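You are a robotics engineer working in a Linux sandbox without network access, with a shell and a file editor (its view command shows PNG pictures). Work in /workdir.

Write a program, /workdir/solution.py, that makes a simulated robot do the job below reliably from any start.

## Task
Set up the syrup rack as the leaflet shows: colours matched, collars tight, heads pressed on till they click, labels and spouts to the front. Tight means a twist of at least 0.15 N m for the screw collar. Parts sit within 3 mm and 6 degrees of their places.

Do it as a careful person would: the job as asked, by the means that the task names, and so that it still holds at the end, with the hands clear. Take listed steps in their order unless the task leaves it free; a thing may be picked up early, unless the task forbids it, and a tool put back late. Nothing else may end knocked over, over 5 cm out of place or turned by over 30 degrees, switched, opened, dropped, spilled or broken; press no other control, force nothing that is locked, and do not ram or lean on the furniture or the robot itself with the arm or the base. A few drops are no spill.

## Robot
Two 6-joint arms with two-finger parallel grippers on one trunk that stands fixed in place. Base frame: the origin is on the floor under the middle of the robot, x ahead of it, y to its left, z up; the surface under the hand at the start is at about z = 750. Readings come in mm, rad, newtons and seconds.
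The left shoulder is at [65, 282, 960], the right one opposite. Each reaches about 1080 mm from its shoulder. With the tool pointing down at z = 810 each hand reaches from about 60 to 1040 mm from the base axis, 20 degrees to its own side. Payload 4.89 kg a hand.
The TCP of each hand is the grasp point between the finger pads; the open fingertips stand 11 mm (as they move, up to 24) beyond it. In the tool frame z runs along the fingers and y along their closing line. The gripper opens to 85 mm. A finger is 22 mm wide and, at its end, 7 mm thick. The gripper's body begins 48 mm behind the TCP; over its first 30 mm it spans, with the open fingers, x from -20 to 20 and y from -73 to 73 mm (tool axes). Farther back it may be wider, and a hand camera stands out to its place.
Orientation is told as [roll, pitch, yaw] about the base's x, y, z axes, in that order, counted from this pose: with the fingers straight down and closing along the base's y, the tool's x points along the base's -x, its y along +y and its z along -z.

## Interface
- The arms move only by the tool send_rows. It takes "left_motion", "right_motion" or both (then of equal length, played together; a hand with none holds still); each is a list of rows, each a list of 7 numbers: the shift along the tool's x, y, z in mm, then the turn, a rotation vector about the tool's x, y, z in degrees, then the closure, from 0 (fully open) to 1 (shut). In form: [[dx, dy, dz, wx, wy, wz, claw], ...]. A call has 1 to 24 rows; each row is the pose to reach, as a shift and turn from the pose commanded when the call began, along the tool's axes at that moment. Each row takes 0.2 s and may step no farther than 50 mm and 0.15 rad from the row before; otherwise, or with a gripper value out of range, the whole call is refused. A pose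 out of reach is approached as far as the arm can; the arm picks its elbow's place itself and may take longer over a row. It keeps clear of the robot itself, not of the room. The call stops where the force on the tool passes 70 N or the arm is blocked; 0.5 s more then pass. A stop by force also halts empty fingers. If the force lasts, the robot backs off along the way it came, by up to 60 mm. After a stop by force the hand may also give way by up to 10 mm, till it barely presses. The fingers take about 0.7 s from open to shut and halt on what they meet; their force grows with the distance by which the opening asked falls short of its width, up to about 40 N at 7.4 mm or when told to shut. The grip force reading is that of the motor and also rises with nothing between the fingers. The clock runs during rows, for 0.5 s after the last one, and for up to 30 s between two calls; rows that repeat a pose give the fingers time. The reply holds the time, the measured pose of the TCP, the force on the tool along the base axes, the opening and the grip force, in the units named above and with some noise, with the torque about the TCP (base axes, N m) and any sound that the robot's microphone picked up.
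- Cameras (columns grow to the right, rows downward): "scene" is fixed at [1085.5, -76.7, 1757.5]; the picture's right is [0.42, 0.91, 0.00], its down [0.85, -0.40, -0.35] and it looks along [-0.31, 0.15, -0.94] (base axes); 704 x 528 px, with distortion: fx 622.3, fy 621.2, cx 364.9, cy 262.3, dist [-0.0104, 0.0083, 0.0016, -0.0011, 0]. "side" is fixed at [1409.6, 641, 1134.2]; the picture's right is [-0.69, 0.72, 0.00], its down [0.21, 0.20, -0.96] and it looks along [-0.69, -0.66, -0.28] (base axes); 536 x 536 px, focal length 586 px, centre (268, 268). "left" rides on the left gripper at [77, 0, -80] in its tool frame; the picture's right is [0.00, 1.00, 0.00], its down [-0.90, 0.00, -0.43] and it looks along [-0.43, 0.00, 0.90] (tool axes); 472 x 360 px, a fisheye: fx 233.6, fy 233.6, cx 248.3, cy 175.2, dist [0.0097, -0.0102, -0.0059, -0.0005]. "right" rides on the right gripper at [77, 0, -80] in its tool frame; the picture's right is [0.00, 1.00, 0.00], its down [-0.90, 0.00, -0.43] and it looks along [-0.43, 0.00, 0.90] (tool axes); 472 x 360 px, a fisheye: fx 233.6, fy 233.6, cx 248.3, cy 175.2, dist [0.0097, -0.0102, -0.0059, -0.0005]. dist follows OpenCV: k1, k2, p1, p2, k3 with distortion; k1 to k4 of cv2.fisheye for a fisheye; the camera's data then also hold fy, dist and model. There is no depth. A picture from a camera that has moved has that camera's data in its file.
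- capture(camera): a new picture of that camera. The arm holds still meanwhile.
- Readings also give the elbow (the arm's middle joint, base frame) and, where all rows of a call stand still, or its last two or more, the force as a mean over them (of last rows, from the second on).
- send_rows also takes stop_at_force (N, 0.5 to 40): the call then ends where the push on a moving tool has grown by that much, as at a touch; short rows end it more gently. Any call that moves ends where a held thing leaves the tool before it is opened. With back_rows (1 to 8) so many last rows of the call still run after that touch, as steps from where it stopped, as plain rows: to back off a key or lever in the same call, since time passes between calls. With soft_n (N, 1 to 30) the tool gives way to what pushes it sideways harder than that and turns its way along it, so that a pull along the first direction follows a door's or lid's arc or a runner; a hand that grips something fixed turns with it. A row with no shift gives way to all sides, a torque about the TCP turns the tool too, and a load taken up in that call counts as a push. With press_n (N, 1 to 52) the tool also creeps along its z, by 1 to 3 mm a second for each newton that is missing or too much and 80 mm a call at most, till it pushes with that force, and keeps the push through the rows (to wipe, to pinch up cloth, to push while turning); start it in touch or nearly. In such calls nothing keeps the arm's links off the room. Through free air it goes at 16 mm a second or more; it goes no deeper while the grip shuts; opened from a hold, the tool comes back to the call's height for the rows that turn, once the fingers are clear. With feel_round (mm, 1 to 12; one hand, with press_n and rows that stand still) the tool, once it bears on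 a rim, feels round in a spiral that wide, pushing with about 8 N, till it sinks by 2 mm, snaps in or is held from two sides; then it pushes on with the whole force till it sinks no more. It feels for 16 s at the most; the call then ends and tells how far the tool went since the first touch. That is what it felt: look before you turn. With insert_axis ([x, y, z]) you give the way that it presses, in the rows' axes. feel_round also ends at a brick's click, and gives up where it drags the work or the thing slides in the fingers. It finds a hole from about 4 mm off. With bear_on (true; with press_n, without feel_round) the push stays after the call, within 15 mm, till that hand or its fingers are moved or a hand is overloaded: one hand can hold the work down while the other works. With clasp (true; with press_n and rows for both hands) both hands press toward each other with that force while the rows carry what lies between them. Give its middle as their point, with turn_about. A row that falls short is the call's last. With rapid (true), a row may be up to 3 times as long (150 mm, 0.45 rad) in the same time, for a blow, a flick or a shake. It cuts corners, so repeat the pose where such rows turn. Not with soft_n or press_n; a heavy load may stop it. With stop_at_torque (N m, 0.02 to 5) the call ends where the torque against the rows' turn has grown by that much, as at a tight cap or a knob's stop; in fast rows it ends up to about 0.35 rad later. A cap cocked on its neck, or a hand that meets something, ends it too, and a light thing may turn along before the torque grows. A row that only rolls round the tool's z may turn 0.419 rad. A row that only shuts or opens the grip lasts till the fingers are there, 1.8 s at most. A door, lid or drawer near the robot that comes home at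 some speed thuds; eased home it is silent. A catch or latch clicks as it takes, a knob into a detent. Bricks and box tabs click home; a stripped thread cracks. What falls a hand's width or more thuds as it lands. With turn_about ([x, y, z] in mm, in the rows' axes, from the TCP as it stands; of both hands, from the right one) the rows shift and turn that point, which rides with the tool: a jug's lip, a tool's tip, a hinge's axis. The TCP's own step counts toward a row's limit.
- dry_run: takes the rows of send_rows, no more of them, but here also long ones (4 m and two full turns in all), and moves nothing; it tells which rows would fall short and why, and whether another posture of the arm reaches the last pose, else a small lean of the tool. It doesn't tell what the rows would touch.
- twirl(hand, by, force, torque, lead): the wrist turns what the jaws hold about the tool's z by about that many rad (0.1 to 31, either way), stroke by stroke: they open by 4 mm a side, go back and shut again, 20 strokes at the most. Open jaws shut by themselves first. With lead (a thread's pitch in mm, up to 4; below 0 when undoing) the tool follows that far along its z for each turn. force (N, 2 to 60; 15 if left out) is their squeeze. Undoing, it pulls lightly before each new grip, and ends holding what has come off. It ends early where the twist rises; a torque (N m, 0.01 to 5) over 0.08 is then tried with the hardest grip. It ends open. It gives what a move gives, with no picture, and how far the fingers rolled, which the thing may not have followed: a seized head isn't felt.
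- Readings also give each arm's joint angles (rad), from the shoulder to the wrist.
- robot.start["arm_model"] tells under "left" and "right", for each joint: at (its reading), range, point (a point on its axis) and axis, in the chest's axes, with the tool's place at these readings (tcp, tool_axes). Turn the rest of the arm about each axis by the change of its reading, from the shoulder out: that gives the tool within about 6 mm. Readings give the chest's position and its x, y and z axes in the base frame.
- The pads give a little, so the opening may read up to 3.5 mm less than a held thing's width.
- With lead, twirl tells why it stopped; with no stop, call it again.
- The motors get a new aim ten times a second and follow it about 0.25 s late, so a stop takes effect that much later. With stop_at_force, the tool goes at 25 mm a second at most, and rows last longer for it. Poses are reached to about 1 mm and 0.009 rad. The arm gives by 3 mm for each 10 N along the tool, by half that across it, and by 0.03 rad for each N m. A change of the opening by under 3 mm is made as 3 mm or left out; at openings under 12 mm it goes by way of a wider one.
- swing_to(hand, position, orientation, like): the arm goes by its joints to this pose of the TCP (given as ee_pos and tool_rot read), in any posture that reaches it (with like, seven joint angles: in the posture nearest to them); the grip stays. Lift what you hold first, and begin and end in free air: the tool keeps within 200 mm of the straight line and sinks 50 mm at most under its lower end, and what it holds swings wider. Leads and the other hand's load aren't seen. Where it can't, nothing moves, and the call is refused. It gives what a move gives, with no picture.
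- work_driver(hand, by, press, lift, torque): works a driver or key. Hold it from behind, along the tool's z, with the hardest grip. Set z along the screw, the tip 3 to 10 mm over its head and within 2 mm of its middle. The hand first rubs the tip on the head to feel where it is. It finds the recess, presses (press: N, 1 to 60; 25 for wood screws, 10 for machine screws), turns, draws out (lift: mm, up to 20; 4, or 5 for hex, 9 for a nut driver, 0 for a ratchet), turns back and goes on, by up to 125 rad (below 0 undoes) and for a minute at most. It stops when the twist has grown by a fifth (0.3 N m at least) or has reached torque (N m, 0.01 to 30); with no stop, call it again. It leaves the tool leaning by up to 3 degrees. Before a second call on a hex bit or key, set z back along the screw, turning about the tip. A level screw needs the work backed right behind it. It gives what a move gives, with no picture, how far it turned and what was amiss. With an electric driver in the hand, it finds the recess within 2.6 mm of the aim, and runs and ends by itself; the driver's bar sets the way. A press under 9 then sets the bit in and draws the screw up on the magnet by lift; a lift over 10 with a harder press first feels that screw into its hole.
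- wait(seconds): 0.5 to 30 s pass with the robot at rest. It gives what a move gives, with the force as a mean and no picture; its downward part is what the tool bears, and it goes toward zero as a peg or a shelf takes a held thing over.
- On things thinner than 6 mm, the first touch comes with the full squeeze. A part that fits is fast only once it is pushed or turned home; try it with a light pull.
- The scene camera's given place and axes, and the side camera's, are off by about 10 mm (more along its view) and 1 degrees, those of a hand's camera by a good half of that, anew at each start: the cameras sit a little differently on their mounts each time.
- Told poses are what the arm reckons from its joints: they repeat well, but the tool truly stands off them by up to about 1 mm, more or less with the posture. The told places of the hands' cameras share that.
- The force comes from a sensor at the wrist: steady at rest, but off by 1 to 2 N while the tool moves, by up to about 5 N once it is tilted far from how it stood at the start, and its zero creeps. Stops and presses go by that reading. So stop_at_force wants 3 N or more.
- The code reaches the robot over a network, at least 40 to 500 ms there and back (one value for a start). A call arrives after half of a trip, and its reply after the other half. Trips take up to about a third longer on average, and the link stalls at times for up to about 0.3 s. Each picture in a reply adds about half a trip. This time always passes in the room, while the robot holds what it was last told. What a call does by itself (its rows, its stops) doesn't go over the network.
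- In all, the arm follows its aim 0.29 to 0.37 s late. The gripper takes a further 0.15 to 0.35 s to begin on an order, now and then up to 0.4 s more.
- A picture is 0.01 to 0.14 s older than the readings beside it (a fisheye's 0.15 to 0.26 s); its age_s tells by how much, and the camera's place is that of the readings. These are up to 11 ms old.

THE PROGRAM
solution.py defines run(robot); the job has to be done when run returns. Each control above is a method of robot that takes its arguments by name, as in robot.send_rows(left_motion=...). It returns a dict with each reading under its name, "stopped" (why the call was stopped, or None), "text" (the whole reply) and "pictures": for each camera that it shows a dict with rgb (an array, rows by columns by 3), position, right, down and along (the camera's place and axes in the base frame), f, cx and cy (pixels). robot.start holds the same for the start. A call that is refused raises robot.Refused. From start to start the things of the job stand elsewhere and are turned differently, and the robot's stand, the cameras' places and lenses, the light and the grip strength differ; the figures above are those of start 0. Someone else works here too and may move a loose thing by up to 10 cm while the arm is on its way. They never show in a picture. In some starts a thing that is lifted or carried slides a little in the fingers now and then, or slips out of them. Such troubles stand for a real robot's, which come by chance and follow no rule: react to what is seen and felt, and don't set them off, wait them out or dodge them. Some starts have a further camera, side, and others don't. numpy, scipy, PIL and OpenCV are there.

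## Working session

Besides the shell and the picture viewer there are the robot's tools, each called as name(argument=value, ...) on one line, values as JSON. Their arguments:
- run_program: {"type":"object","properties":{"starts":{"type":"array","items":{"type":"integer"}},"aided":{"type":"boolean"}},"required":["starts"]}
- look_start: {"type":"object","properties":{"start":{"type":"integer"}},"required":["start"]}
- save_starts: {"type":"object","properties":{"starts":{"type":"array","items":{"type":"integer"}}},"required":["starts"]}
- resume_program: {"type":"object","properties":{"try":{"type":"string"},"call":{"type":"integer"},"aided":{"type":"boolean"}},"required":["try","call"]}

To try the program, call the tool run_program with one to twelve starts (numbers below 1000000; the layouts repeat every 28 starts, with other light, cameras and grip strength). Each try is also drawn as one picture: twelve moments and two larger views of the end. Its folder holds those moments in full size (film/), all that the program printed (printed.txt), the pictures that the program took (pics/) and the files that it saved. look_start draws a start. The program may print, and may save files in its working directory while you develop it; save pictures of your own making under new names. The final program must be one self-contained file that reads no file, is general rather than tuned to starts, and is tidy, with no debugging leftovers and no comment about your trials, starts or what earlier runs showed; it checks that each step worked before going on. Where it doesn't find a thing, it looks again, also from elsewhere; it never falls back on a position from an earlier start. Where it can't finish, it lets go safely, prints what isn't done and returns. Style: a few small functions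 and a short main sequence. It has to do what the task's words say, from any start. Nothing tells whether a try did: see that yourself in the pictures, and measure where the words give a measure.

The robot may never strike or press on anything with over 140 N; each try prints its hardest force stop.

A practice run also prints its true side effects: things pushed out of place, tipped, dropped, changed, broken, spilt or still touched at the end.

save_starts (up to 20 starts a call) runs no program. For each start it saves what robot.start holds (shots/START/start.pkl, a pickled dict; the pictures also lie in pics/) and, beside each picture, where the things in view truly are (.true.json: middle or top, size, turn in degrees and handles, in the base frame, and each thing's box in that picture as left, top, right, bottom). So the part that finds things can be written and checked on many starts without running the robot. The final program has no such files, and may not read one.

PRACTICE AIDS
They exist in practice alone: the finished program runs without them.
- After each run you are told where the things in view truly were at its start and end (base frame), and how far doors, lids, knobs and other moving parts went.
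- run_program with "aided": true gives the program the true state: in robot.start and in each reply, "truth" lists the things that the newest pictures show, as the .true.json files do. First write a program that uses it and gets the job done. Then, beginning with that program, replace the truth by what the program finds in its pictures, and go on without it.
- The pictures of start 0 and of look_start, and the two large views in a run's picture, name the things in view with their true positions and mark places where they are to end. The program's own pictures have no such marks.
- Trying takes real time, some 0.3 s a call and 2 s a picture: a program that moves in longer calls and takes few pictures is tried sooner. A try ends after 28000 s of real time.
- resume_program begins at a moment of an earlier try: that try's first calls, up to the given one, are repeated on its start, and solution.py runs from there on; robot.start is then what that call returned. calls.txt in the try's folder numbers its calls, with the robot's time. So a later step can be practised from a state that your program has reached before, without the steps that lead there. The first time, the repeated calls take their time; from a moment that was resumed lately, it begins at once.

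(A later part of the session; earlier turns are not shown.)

```bash
cd /workdir && ls runs/027_start2001 runs/027_start2004 && sed -n 260,760p solution.py
```

```text
runs/027_start2001:
calls.txt
film
film.png
pics
printed.txt
solution.py

runs/027_start2004:
calls.txt
film
film.png
pics
printed.txt
solution.py
}


class Thing:
    def __init__(self, kind, colour, pose=None):
        self.kind, self.colour, self.shape, self.pose = kind, colour, SHAPES[kind], pose
        self.sure = self.vouched = self.fell = False  # seen there; seen there again after a doubt; dropped since
        self.home = self.fast = False  # in its place in the rack; screwed or snapped on
        self.faces_known = kind not in ("flask", "rack")
        self.faint = (kind, colour) == ("head", "cream")  # shows less against the board than its own shadow does
        self.missed_at, self.failed_grips = [], []  # places where it proved not to be; poses of the tool that didn't get it

    def __str__(self):
        return self.kind if self.colour in ("pale", "dark") else f"{self.colour} {self.kind}"

    @property
    def place(self):
        return self.pose[:3, 3]

    def at(self, pose):
        return Thing(self.kind, self.colour, pose)

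    def is_at(self, pose):
        return self.pose is not None and length(pose[:3, 3] - self.place) < 4

    def gap(self, points):
        """The distance from each point to the thing; exact only near by."""
        gaps = length(points - self.place) - self.shape.size
        near = gaps < 90
        if near.any():
            gaps[near] = np.min([part.gap(apply(inv(self.pose @ part.at), points[near])) for part in self.shape.solids], 0)
        return gaps

    def hides(self, points, eye):
        """Which points lie behind this thing, seen from the eye."""
        hidden = np.zeros(len(points), bool)
        for part in self.shape.solids:
            into = inv(self.pose @ part.at)
            starts, half = apply(into, points), part.half - [0.3 * part.radius + 0.2] * np.array([1, 1, 0]) - 0.2
            ways = apply(into, eye[None]) - starts + 1e-9
            a, b = (-half - starts) / ways, (half - starts) / ways
            hidden |= np.maximum(np.minimum(a, b).max(1), 0) < np.minimum(np.maximum(a, b).min(1), 1)
        return hidden

# ---------------------------------------------------------------- the arms' joints and bulk

SIDES = {"right": np.array([1, 1, 1]), "left": np.array([1, -1, 1])}  # the left arm is the right one's mirror image
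ARM_BASE = np.array([60, -420, 960])
UPPER_ARM, FOREARM, WRIST_ASIDE, WRIST, TOOL = 425, 392, 134, 100, 242
JOINT_RANGE = np.array([(-2.8, 2.8), (-1.5, 1.85), (0.16, 2.7), (-1.05, 4.6), (0.4, 2.75), (-2.95, 2.95)])


def outward_and_aside(heading):
    cos, sin = np.cos(heading), np.sin(heading)
    return cos * X + sin * Y, cos * Y - sin * X


def forward(side, joints):
    """The tool's pose, and a chain of points from the elbow to the wrist."""
    heading, shoulder, elbow, first, second, roll = np.moveaxis(joints[..., None], -2, 0)
    out, aside = outward_and_aside(heading)
    bend = ARM_BASE + UPPER_ARM * (np.sin(shoulder) * out + np.cos(shoulder) * Z)
    end = bend + FOREARM * (np.sin(shoulder + elbow) * out + np.cos(shoulder + elbow) * Z)
    link = np.cos(shoulder + elbow - first) * out - np.sin(shoulder + elbow - first) * Z
    wrist = end + WRIST_ASIDE * aside + WRIST * link
    z = np.cos(second) * aside + np.sin(second) * np.cross(aside, link)
    x = -np.cos(roll) * link - np.sin(roll) * np.cross(z, link)
    x, z, place = (vector * SIDES[side] for vector in (x, z, wrist + TOOL * z))
    pose = np.tile(np.eye(4), (*joints.shape[:-1], 1, 1))
    pose[..., :3, :] = np.stack([x, np.cross(z, x), z, place], -1)
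    chain = [bend + share * (end - bend) for share in np.linspace(0, 1, 7)]
    chain += [end + WRIST_ASIDE / 2 * aside, end + WRIST_ASIDE * aside, wrist]
    return pose, np.stack(chain, -2) * SIDES[side]


def backward(side, pose):
    """The joint angles for a pose of the tool, elbow up; nan where it is out of reach."""
    x, _, z, place = np.moveaxis(pose[..., :3, :] * SIDES[side][:, None], -1, 0)
    wrist = place - TOOL * z - ARM_BASE
    with np.errstate(invalid="ignore"):
        heading = np.arctan2(wrist[..., 1], wrist[..., 0]) - np.arcsin(WRIST_ASIDE / length(wrist[..., :2]))
        out, aside = outward_and_aside(heading[..., None])
        link = unit(np.cross(z, aside))
        end = wrist - WRIST * link - WRIST_ASIDE * aside
        elbow = np.arccos((dot(end, end) - UPPER_ARM ** 2 - FOREARM ** 2) / (2 * UPPER_ARM * FOREARM))
    shoulder = (np.arctan2(dot(end, out), end[..., 2])
                - np.arctan2(FOREARM * np.sin(elbow), UPPER_ARM + FOREARM * np.cos(elbow)))
    first = shoulder + elbow - np.arctan2(-link[..., 2], dot(link, out))
    roll = np.arctan2(dot(np.cross(x, link), z), -dot(link, x))
    return np.stack([heading, shoulder, elbow, first, np.arccos(np.clip(dot(z, aside), -1, 1)), roll], -1)


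def joint_room(joints):
    """How far (rad) the nearest joint is from the end of its range; negative where the pose can't be had."""
    return np.nan_to_num(np.minimum(joints - JOINT_RANGE[:, 0], JOINT_RANGE[:, 1] - joints).min(-1), nan=-1)


def finger_balls(opening):
    """Balls (x, y, z, radius in the tool's frame) that fill the fingers and their links."""
    half = opening / 2
    tip = np.sqrt(57.5 ** 2 - (half - 5.7) ** 2) - 33
    balls = [(x, half + 4, tip - back, 4) for x in (-7, 0, 7) for back in (4, 11, 18, 25, 32)]
    for x in (-6, 6):
        balls += [(x, half + 9, tip - 43, 9), (x, half + 21, tip - 51, 10), (x, half / 2 + 40, tip / 2 - 62, 13),
                  (x * 1.5, half / 2 + 11, tip / 2 - 58, 11), (x, 55 + half / 8, -64 - half / 2, 15)]
    return np.concatenate([balls, np.array(balls) * [1, -1, 1, 1]])


PALM_BALLS = np.array([(0, y, -68, 20) for y in (-24, 0, 24)] + [(0, 0, z, 44) for z in (-115, -145, -175, -205)]
                      + [(-44, y, z, 15) for y in (-8, 8) for z in (-94, -110)])
CAMERA_BALLS = np.array([(77, -14, -90, 26), (77, 14, -90, 26), (50, 0, -112, 26)])


def body_balls(side, joints, opening, extra=CAMERA_BALLS):
    """Middles and radii of balls that fill the arm from the elbow on."""
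    pose, chain = forward(side, joints)
    hand = np.concatenate([finger_balls(opening), PALM_BALLS, extra])
    return np.concatenate([apply(pose, hand[:, :3]), chain], -2), np.r_[hand[:, 3], np.full(chain.shape[-2], 62)]


def tool_pose(side, reply):
    pose = shift(*reply[side + "_ee_pos"])
    pose[:3, :3] = Rotation.from_euler("xyz", reply[side + "_tool_rot"]).as_matrix()
    return pose @ DOWN


def robot_balls(reply):
    both = [body_balls(side, backward(side, tool_pose(side, reply)), reply[side + "_gripper_width"]) for side in SIDES]
    return [np.concatenate(column) for column in zip(*both)]

# ---------------------------------------------------------------- calibration on the grain of the table top

CELL = 1.5
MAP_X, MAP_Y = np.arange(380, 1040, CELL), np.arange(-750, 750, CELL)
MAP = grid(MAP_X, MAP_Y, [TABLE]).reshape(len(MAP_X), len(MAP_Y), 3)


def grain_map(view):
    """The view's fine pattern laid out on the table's plane, and where that is bare wood seen from near by."""
    pixels = view.project(MAP)
    grain = np.log(view.sample(view.rgb[..., 1].astype(np.float32), pixels) + 10)
    grain = cv2.GaussianBlur(grain, (0, 0), 1.2) - cv2.GaussianBlur(grain, (0, 0), 5)
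    grain /= np.sqrt(cv2.GaussianBlur(grain * grain, (0, 0), 5) + 1e-4)
    good = view.shows(pixels) & (view.pixel_size(MAP) < 2.65) & (view.sample(view.tint("wood"), pixels) > 0.1)
    return grain, cv2.erode(good.astype(np.uint8), np.ones((33, 33))) > 0


def match_patch(first, second, u, v, reach, size=14):
    """How far a patch of one map lies off in the other, and the weight matrix of that; None if unsure."""
    wide = size + reach
    scores = cv2.matchTemplate(second[u - wide:u + wide + 1, v - wide:v + wide + 1],
                               first[u - size:u + size + 1, v - size:v + size + 1], cv2.TM_CCOEFF_NORMED)
    m, n = np.unravel_index(scores.argmax(), scores.shape)
    if scores[m, n] < 0.7 or min(m, n) == 0 or max(m, n) == 2 * reach:
        return None
    w = scores[m - 1:m + 2, n - 1:n + 2]
    slope, mixed = np.array([w[2, 1] - w[0, 1], w[1, 2] - w[1, 0]]) / 2, (w[0, 2] + w[2, 0] - w[2, 2] - w[0, 0]) / 4
    bend = np.array([[2 * w[1, 1] - w[2, 1] - w[0, 1], mixed], [mixed, 2 * w[1, 1] - w[1, 2] - w[1, 0]]])
    if np.linalg.eigvalsh(bend)[0] < 0.015:
        return None
    return CELL * (np.array([m, n]) - reach + np.linalg.solve(bend, slope)), np.linalg.cholesky(bend / 0.1).T


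def grain_matches(views, reach):
    """Pairs of views with the rays (in their cameras' axes) that meet the same spot of wood."""
    maps, found = [grain_map(view) for view in views], []
    spots = grid(range(40, len(MAP_X) - 40, 16), range(40, len(MAP_Y) - 40, 16)).astype(int)
    for pair in itertools.combinations(range(len(views)), 2):
        (first, good), (second, also) = maps[pair[0]], maps[pair[1]]
        for u, v in spots[(good & also)[tuple(spots.T)]]:
            match = match_patch(first, second, u, v, reach)
            if match:
                ends = MAP[u, v], MAP[u, v] + [*match[0], 0]
                found.append((pair, [(end - views[k].eye) @ views[k].pose[:3, :3] for k, end in zip(pair, ends)], match[1]))
    return [np.array(column) for column in zip(*found)]


def calibrate(views):
    """How a hand's camera sits off its told place: the error that makes its views agree on the table's grain."""
    told = np.array([view.told for view in views])
    spread = np.r_[[8] * 3, [0.012] * 3, 0.5, [0.2] * 3 * len(views)]  # the camera, the table's height, each view

    def misfit(x):
        poses = told @ nudge(x[:6])
        eyes, ways = (poses[:, :3, 3] + x[7:].reshape(-1, 3))[pairs], (poses[pairs, :3, :3] @ rays[..., None])[..., 0]
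        spots = eyes + ways * ((TABLE + x[6] - eyes[..., 2]) / ways[..., 2])[..., None]
        return (weights @ (spots[:, 0] - spots[:, 1])[:, :2, None]).ravel()

    x = np.zeros(len(spread))
    for reach, scales in ((24, (8, 4, 4, 1.5, 1.5, 1.5, 0.5, 0.5)), (8, (1.5, 1, 0.5)), (3, (0.4, 0.4, 0.4))):
        matches = grain_matches(views, reach)
        if not matches:
            break
        pairs, rays, weights = matches
        for scale in scales:
            off = misfit(x)
            slopes = np.array([misfit(x + step) - off for step in np.diag(spread * 1e-3)]).T * 1e3
            trust = np.repeat((1 + (length(off.reshape(-1, 2)) / scale) ** 2) ** -2, 2) / (2 * scale) ** 2
            x -= spread * np.linalg.solve(slopes.T @ (slopes * trust[:, None]) + np.eye(len(x)),
                                          slopes.T @ (trust * off) + x / spread)
        for view in views:
            view.correct(x[:6])
    return x[:6]

# ---------------------------------------------------------------- finding things by their outlines

FREE = np.array([20, 20, 20, 0.4, 0.4, 0.4])  # how far a fit may shift (mm) and turn (rad) a thing, by base axis
STANDING = np.array([20, 20, 0.02, 1e-4, 1e-4, 0.4])


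def hidden(points, view, things):
    return np.any([np.zeros(len(points), bool)] + [thing.hides(points, view.eye) for thing in things], 0)


def showing(thing, points, views):
    """The views that have any of these places in sight, and near enough to show the thing's shape."""
    return [view for view in views
            if (view.shows(view.project(points)) & (view.pixel_size(points) < thing.shape.girth / 6)).any()]


def own_colour(thing, view, pixels, piece):
    own = view.sample(view.tint(thing.colour), pixels)
    pale = thing.shape.pale[piece]
    if pale.any():
        own[pale] = view.sample(view.tint("pale"), pixels[pale])
    return own


def evidence(thing, poses, views, others, slack=0.0, every=1):
    """For each pose: how much of the thing's outline the views show, to within the slack (mm), and how much they could."""
    total, weight = np.zeros(len(poses)), np.full(len(poses), 0.3 * thing.shape.size)
    for view in showing(thing, apply(poses[::50], thing.shape.edges[::7, 0]).reshape(-1, 3), views):
        which, piece, points, outward, spans = thing.shape.outline(poses, view.eye, every)
        if len(poses) == 1:
            clear = ~hidden(points, view, [thing.at(poses[0])] + others)
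        else:
            clear = ~hidden(poses[:, :3, 3], view, others)[which]
        size = view.pixel_size(points)
        step = outward * np.maximum(slack, 1.5 * size)[:, None]
        inner, outer = view.project(points - step), view.project(points + step)
        counts = every * spans / np.maximum(size, 1) ** 2 * (clear & view.shows(inner) & view.shows(outer))
        middle, along = (inner + outer) / 2, (inner - outer)[:, ::-1] * [0.5, -0.5]
        own, across = own_colour(thing, view, inner, piece), view.change(inner, outer, thing.faint)
        plain = across / (1 + across + 2 * view.change(middle + along, middle - along))
        blind = own * (1 - plain) * view.sample(view.burnt, inner) * view.sample(view.burnt, outer)
        total += np.bincount(which, counts * own * plain, len(poses))
        weight += np.bincount(which, counts * (1 - 0.7 * blind), len(poses))
    return total, weight


def rate(things, views, others):
    """From 0 to 1: how well the views show these things where they are taken to be."""
    total, weight = np.sum([evidence(thing, thing.pose[None], views, [*others, *[o for o in things if o is not thing]])
                            for thing in things], (0, 2))
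    return total / weight


def find_edges(thing, view, others, reach):
    """For the pieces of the outline: place, outward way, how far out (mm) the picture has an edge, and weight."""
    _, piece, points, outward, spans = thing.shape.outline(thing.pose[None], view.eye)
    pixels, size = view.project(points), view.pixel_size(points)
    keep = view.shows(pixels) & ~hidden(points, view, others)
    piece, points, outward, spans, pixels, size = (a[keep] for a in (piece, points, outward, spans, pixels, size))
    reach = np.hypot(reach / size, 1.0)[:, None]
    steps = np.arange(-(np.ceil(4 * reach.max(initial=1)) + 5), np.ceil(4 * reach.max(initial=1)) + 6) / 2
    lines = pixels[:, None] + steps[:, None] * (view.project(points + outward * size[:, None]) - pixels)[:, None]
    colours, own = view.sample(view.smooth, lines), own_colour(thing, view, lines, piece)
    change = colours[:, 5:-3] - colours[:, 3:-5]
    sharp = length(change - 0.5 * change.mean(-1, keepdims=True))
    contrast = sharp / (20 + colours[:, 4:-4].mean(-1))
    peaks = (sharp >= np.roll(sharp, 1, 1)) & (sharp > np.roll(sharp, -1, 1))
    peaks[:, [0, -1]] = False
    merit = peaks * contrast / (contrast + 0.08) * (0.15 + own[:, :-8]) * (1 - 0.4 * own[:, 8:])
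    best = np.clip((merit * np.exp(-(steps[4:-4] / reach) ** 2 / 2)).argmax(1), 1, len(steps) - 10)
    rows = np.arange(len(points))
    before, at, after = (sharp[rows, best + k] for k in (-1, 0, 1))
    offsets = steps[4:-4][best] + np.clip((after - before) / (4 * np.maximum(2 * at - before - after, 1e-6)), -0.25, 0.25)
    return points, outward, offsets * size, size, merit[rows, best] * spans / size


def fit(thing, pose, views, others, freedom, reach=4.0, axes=np.eye(3), riders=()):
    """The pose near the given one at which the outline, with that of its riders, lies best on the pictures' edges."""
    views = showing(thing, apply(pose, thing.shape.edges[::7, 0]), views)
    moved, centre, both, motion = np.zeros(6), shift(*pose[:3, 3]), np.kron(np.eye(2), axes), np.eye(4)
    for share in (1, 1, 0.7, 0.5, 0.3, 0.2, 0.1, 0.1) if views else ():
        group = [member.at(motion @ member.pose) for member in (thing.at(pose), *riders)]
        points, outward, offsets, size, weights = map(np.concatenate, zip(*[
            find_edges(member, view, group + others, reach * share) for view in views for member in group]))
        slopes = np.c_[outward, np.cross(points - group[0].place, outward)] @ both * freedom
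        doubt, step = np.hypot(0.6 * size, reach * share / 2), np.zeros(6)
        for _ in range(4):
            trust = 0.2 * weights / (doubt ** 2 + (offsets - slopes @ step) ** 2)
            step = np.linalg.solve(slopes.T @ (slopes * trust[:, None]) + np.eye(6),
                                   slopes.T @ (trust * offsets) - moved / freedom)
        moved += step * freedom
        motion = centre @ nudge(both @ moved) @ inv(centre)
    return motion @ pose


def stands_out(thing, points, views, others):
    """In what share of the views that see them these points have the thing's colour, and other colours around."""
    total, count = np.zeros(len(points)), np.full(len(points), 0.3)
    ring = np.array([turn(Z, angle)[:2, 0] for angle in circle(60)])
    for view in views:
        pixels = view.project(points)
        seen = np.flatnonzero(view.shows(pixels))
        seen = seen[~hidden(points[seen], view, others)]
        around = pixels[seen, None] + ring * (thing.shape.girth / view.pixel_size(points[seen]))[:, None, None]
        change = view.change(pixels[seen, None], around, thing.faint)
        total[seen] += view.sample(view.tint(thing.colour), pixels[seen]) * (change / (3 + change)).mean(1)
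        count[seen] += 1
    return total / count


def in_pocket(pose, rack):
    places = apply(rack.pose, grid(list(POCKETS.values()), [0], [IN_POCKET]))
    return rack.kind == "rack" and length(places - pose[:3, 3]).min() < 6


def has_room(thing, pose, others):
    """Whether the thing could be there: not inside anything else, nor where the fingers have felt nothing."""
    others = [other for other in others if not in_pocket(pose, other)]
    points = apply(pose, thing.shape.edges[:, 0])
    inside = np.any([points[:, 2] < TABLE - 6] + [other.gap(points) < -1 for other in others], 0)
    spine = apply(pose, np.outer(np.linspace(-0.5, 0.5, 5), np.ptp(thing.shape.cores, axis=0)))
    return (inside.mean() < 0.1 and all(length(pose[:3, 3] - place) > 10 for place in thing.missed_at)
            and all(other.gap(spine).min() > 0.3 * thing.shape.girth for other in others))


def spread_out(poses, scores, apart, count):
    """Indices of the best poses, no two of them alike."""
    chosen = []
    for k in np.argsort(-scores)[:600]:
        if len(chosen) < count and all(length(poses[k, :3, 3] - poses[j, :3, 3]) > apart
                                       or length(poses[k, :3, 2] - poses[j, :3, 2]) > 0.6 for j in chosen):
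            chosen.append(k)
    return chosen


def candidates(thing, rests, spots, views, others, step):
    """Out of each way of resting at each spot (x, y, height of the support), the poses that best have the thing's colour."""
    cores = apply(rests, thing.shape.cores)[:, 0]
    heights, level = np.unique(np.round(cores[:, 2] / step) * step, return_inverse=True)
    shares = np.array([stands_out(thing, spots + height * Z, views, others) for height in heights])[level]
    rest, spot = np.unravel_index(np.argsort(-shares, axis=None)[:40000 * len(thing.shape.cores)], shares.shape)
    poses, shares = rests[rest], shares[rest, spot]
    poses[:, :3, 3] += spots[spot] - cores[rest] * (X + Y)
    for core in thing.shape.cores[1:]:
        shares = np.minimum(shares, stands_out(thing, apply(poses, core[None])[:, 0], views, others))
    return poses[np.argsort(-shares)[:min(40000, (shares >= 0.25 * shares.max()).sum())]]


def rough_ratings(thing, poses, views, others, step):
    return np.concatenate([np.divide(*evidence(thing, some, views, others, 0.7 * step, 3))
                           for some in np.array_split(poses, len(poses) // 2000 + 1)])


def search(thing, rests, spots, views, others, step, freedom):
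    """The best pose and its rating: a sample of the candidates shows where to try them all, and the best are fitted."""
    poses = candidates(thing, rests, spots, views, others, step)
    sample = poses[::7]
    promising = sample[spread_out(sample, rough_ratings(thing, sample, views, others, step), 1.5 * step, 30), :3, 3]
    poses = poses[np.argsort(cdist(poses[:, :3, 3], promising).min(1))[:5000]]
    scores = rough_ratings(thing, poses, views, others, step)
    leans = poses[:, 2, 2].round(1)
    chosen = {*spread_out(poses, scores, 1.5 * step, 5), *[np.argmax(scores * (leans == lean)) for lean in set(leans)]}
    fits = [fit(thing, poses[k], views, others, freedom, step) for k in chosen]
    ratings = [rate([thing.at(pose)], views, others) * has_room(thing, pose, others) for pose in fits]
    return fits[np.argmax(ratings)], max(ratings)


def resting(shape, turns):
    """Those turns, each lifted so that the shape just touches the level zero."""
    return np.array([shift(z=-apply(pose, shape.edges[:, 0])[:, 2].min()) @ pose for pose in turns])


def label_sign(view, pose, others):
    """How surely (1) or surely not (-1) the front face of a flask at this pose bears two lines of print on paper."""
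    across, shifts, heights = np.arange(-10, 11, 4), np.arange(-4, 5, 2), [17, 9, 2, -4, -12]
    points = apply(pose, grid(across, [-25.2], shifts, heights) @ [X, Y, Z, Z])
    pixels = view.project(points).reshape(6, 5, 5, 2)
    above, first, between, second, below = view.sample(view.hues, pixels)[..., 2].mean(0).T
    lines = np.min([above - first, 2 * (between - first), below - second], 0).max()
    paper = view.sample(view.tint("pale"), pixels).mean((0, 1)).min()
    return np.clip(min(lines / 0.018, paper / 0.3) - 1, -1, 1) * face_on(view, pose, points, others)


def plates_sign(view, pose, others):
    """How surely (1) or surely not (-1) the front of a rack at this pose bears the coloured name plates."""
    points = [apply(pose, grid(POCKETS[colour] + np.arange(-20, 21, 10), [-43], [-5, 5])) for colour in ("orange", "green")]
    orange, green = (view.sample(view.hues, view.project(some))[:, 0].mean() for some in points)
    return np.clip((orange - green) / 0.2 - 1, -1, 1) * face_on(view, pose, np.concatenate(points), others)


def face_on(view, pose, points, others):
    """From 0 to 1: how well the view shows these points of a front face."""
    if not view.shows(view.project(points)).all() or hidden(points, view, others).mean() > 0.15:
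        return 0.0
    facing = -dot(unit(view.eye - points.mean(0)), pose[:3, 1])
    return np.clip((facing - 0.15) / view.pixel_size(points).mean() * 7 - 0.3, 0, 1)

# ---------------------------------------------------------------- what stands where

REGION = (420, 1020), (-640, 640)
STAND_HOLES = grid([-85], [-72, 0, 72], [4])  # in the board's frame: where the tips of the pumps hang
HINT, SEEN, CLEAR, PLAIN = 0.2, 0.33, 0.47, 0.6  # rising ratings: worth a look, seen, clearly the thing, no better pose
MAT = 6  # the height of the draining boards
GROUND = grid(*[np.arange(*span, 5) for span in REGION], [TABLE]).reshape(np.ptp(REGION[0]) // 5, -1, 3)


def turns(headings, tilts=(0,), rolls=(0,)):
    return [turn(Z, a) @ turn(Y, b) @ turn(Z, c) for a, b, c in itertools.product(headings, tilts, rolls)]


STANDS = {"leaflet": turns(range(-30, 31, 6)), "board": turns(range(-30, 31, 6)), "rack": turns(range(0, 180, 8)),
          "flask": turns(range(0, 90, 15)), "pump": turns([0]), "collar": turns([0]), "head": turns(circle(15))}
FALLEN = {"flask": turns(circle(15), (90, 72), (0, 45)) + turns(circle(20), (15, 35, 55), (0, 45)),
          "pump": turns(circle(4), [85]), "collar": turns([0]) + turns(circle(15), [90]),
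          "head": turns(circle(15), (0, 180)) + turns(circle(15), [84], (13, 167)) + turns(circle(15), [31], [90])}
SMALL = ("pump", "collar", "head")
NEARLY_UPRIGHT = {"rack": 2, "flask": 4, "collar": 10, "head": 10}
STEPS = {"leaflet": 20, "board": 14, "rack": 10, "flask": 10, "pump": 3, "collar": 4, "head": 3.5}


def upright(thing):
    return tilt_of(thing.pose) < 3


class Scene:
    def __init__(self):
        self.leaflet, self.board, self.rack = Thing("leaflet", "pale"), Thing("board", "pale"), Thing("rack", "dark")
        self.flasks, self.pumps, self.heads = ({colour: Thing(kind, colour) for colour in COLOURS[::-1]}
                                               for kind in ("flask", "pump", "head"))
        self.collars = {colour: Thing("collar", "dark") for colour in COLOURS[::-1]}
        self.things = [self.leaflet, self.board, self.rack]
        for group in (self.flasks, self.pumps, self.collars, self.heads):
            self.things += group.values()
        self.room = None

    def besides(self, *these):
        return [thing for thing in self.things if thing.pose is not None and thing not in these]

    def stack(self, colour):
        """What has been put together in that colour's pocket, from the flask up."""
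        return [group[colour] for group in (self.flasks, self.pumps, self.collars, self.heads) if group[colour].home]

    def riders(self):
        return [part for colour in COLOURS for part in self.stack(colour)]

    def searches(self, thing, anywhere):
        """Where and how the thing may rest, the likelier ways first: turns, spots and the freedom of a fit."""
        step, stands = STEPS[thing.kind], STANDS[thing.kind]
        table = grid(*[np.arange(*span, step) for span in REGION], [TABLE])
        if thing.kind not in SMALL:
            yield stands, table, FREE if thing.kind == "flask" else STANDING
        elif self.board.pose is not None:
            spots = STAND_HOLES if thing.kind == "pump" else grid(np.arange(-60, 126, step), np.arange(-115, 116, step), [0])
            yield stands, apply(self.board.pose, spots), STANDING
        if thing.kind == "flask" or (thing.kind in SMALL and anywhere):
            yield FALLEN[thing.kind], table + MAT / 2 * Z * (thing.kind in SMALL), FREE

    def locate(self, thing, views, anywhere=False, near=None, avoid=()):
        """The pose at which the views show the thing best, and how well."""
        carried = self.riders() if thing is self.rack else []
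        others, best, rating = self.besides(thing, *carried), None, 0
        if thing.pose is not None and not avoid:
            best = fit(thing, thing.pose, views, others + carried, STANDING if upright(thing) and not thing.fell else FREE)
            rating = rate([thing.at(best)], views, others + carried)
        for ways, spots, freedom in self.searches(thing, anywhere):
            for place in avoid:
                spots = spots[length((spots - place)[:, :2]) > 30]
            if near is not None:
                spots = spots[length((spots - near)[:, :2]) < 35 + thing.shape.girth]
            if len(spots) and (rating < PLAIN or thing.fell):
                pose, merit = search(thing, resting(thing.shape, ways), spots, views, others, STEPS[thing.kind], freedom)
                merit *= 0.65 if thing.kind in SMALL and anywhere and self.other_thing_at(pose[:3, 3]) else 1
                best, rating = (pose, merit) if merit > rating + 0.02 else (best, rating)
        return best, rating

    def adopt(self, thing, pose, views):
        """Takes the thing to be there from now on; what stands nearly upright on the table is set quite so."""
        carried = self.riders() if thing is self.rack else []
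        stand = resting(thing.shape, turns([heading_of(pose)]))[0]
        foot = pose[2, 3] - stand[2, 3]
        if tilt_of(pose) < NEARLY_UPRIGHT.get(thing.kind, -1) and foot < TABLE + 14:
            support = TABLE + MAT * (foot > TABLE + MAT / 2)
            pose = fit(thing, shift(*pose[:2, 3], support) @ stand, views, self.besides(thing), STANDING)
        if carried and dot(pose[:3, 0], thing.pose[:3, 0]) < 0:
            pose = pose @ turn(Z, 180)
        for part in carried:
            part.pose = pose @ inv(thing.pose) @ part.pose
        thing.vouched = thing.is_at(pose)
        thing.pose, thing.sure, thing.fell = pose, True, False
        thing.faces_known = bool(carried) or thing.kind not in ("flask", "rack")

    def find(self, thing, views):
        pose, rating = self.locate(thing, views)
        if rating > SEEN:
            self.adopt(thing, pose, views)
            thing.sure = rating > CLEAR
        return rating
```

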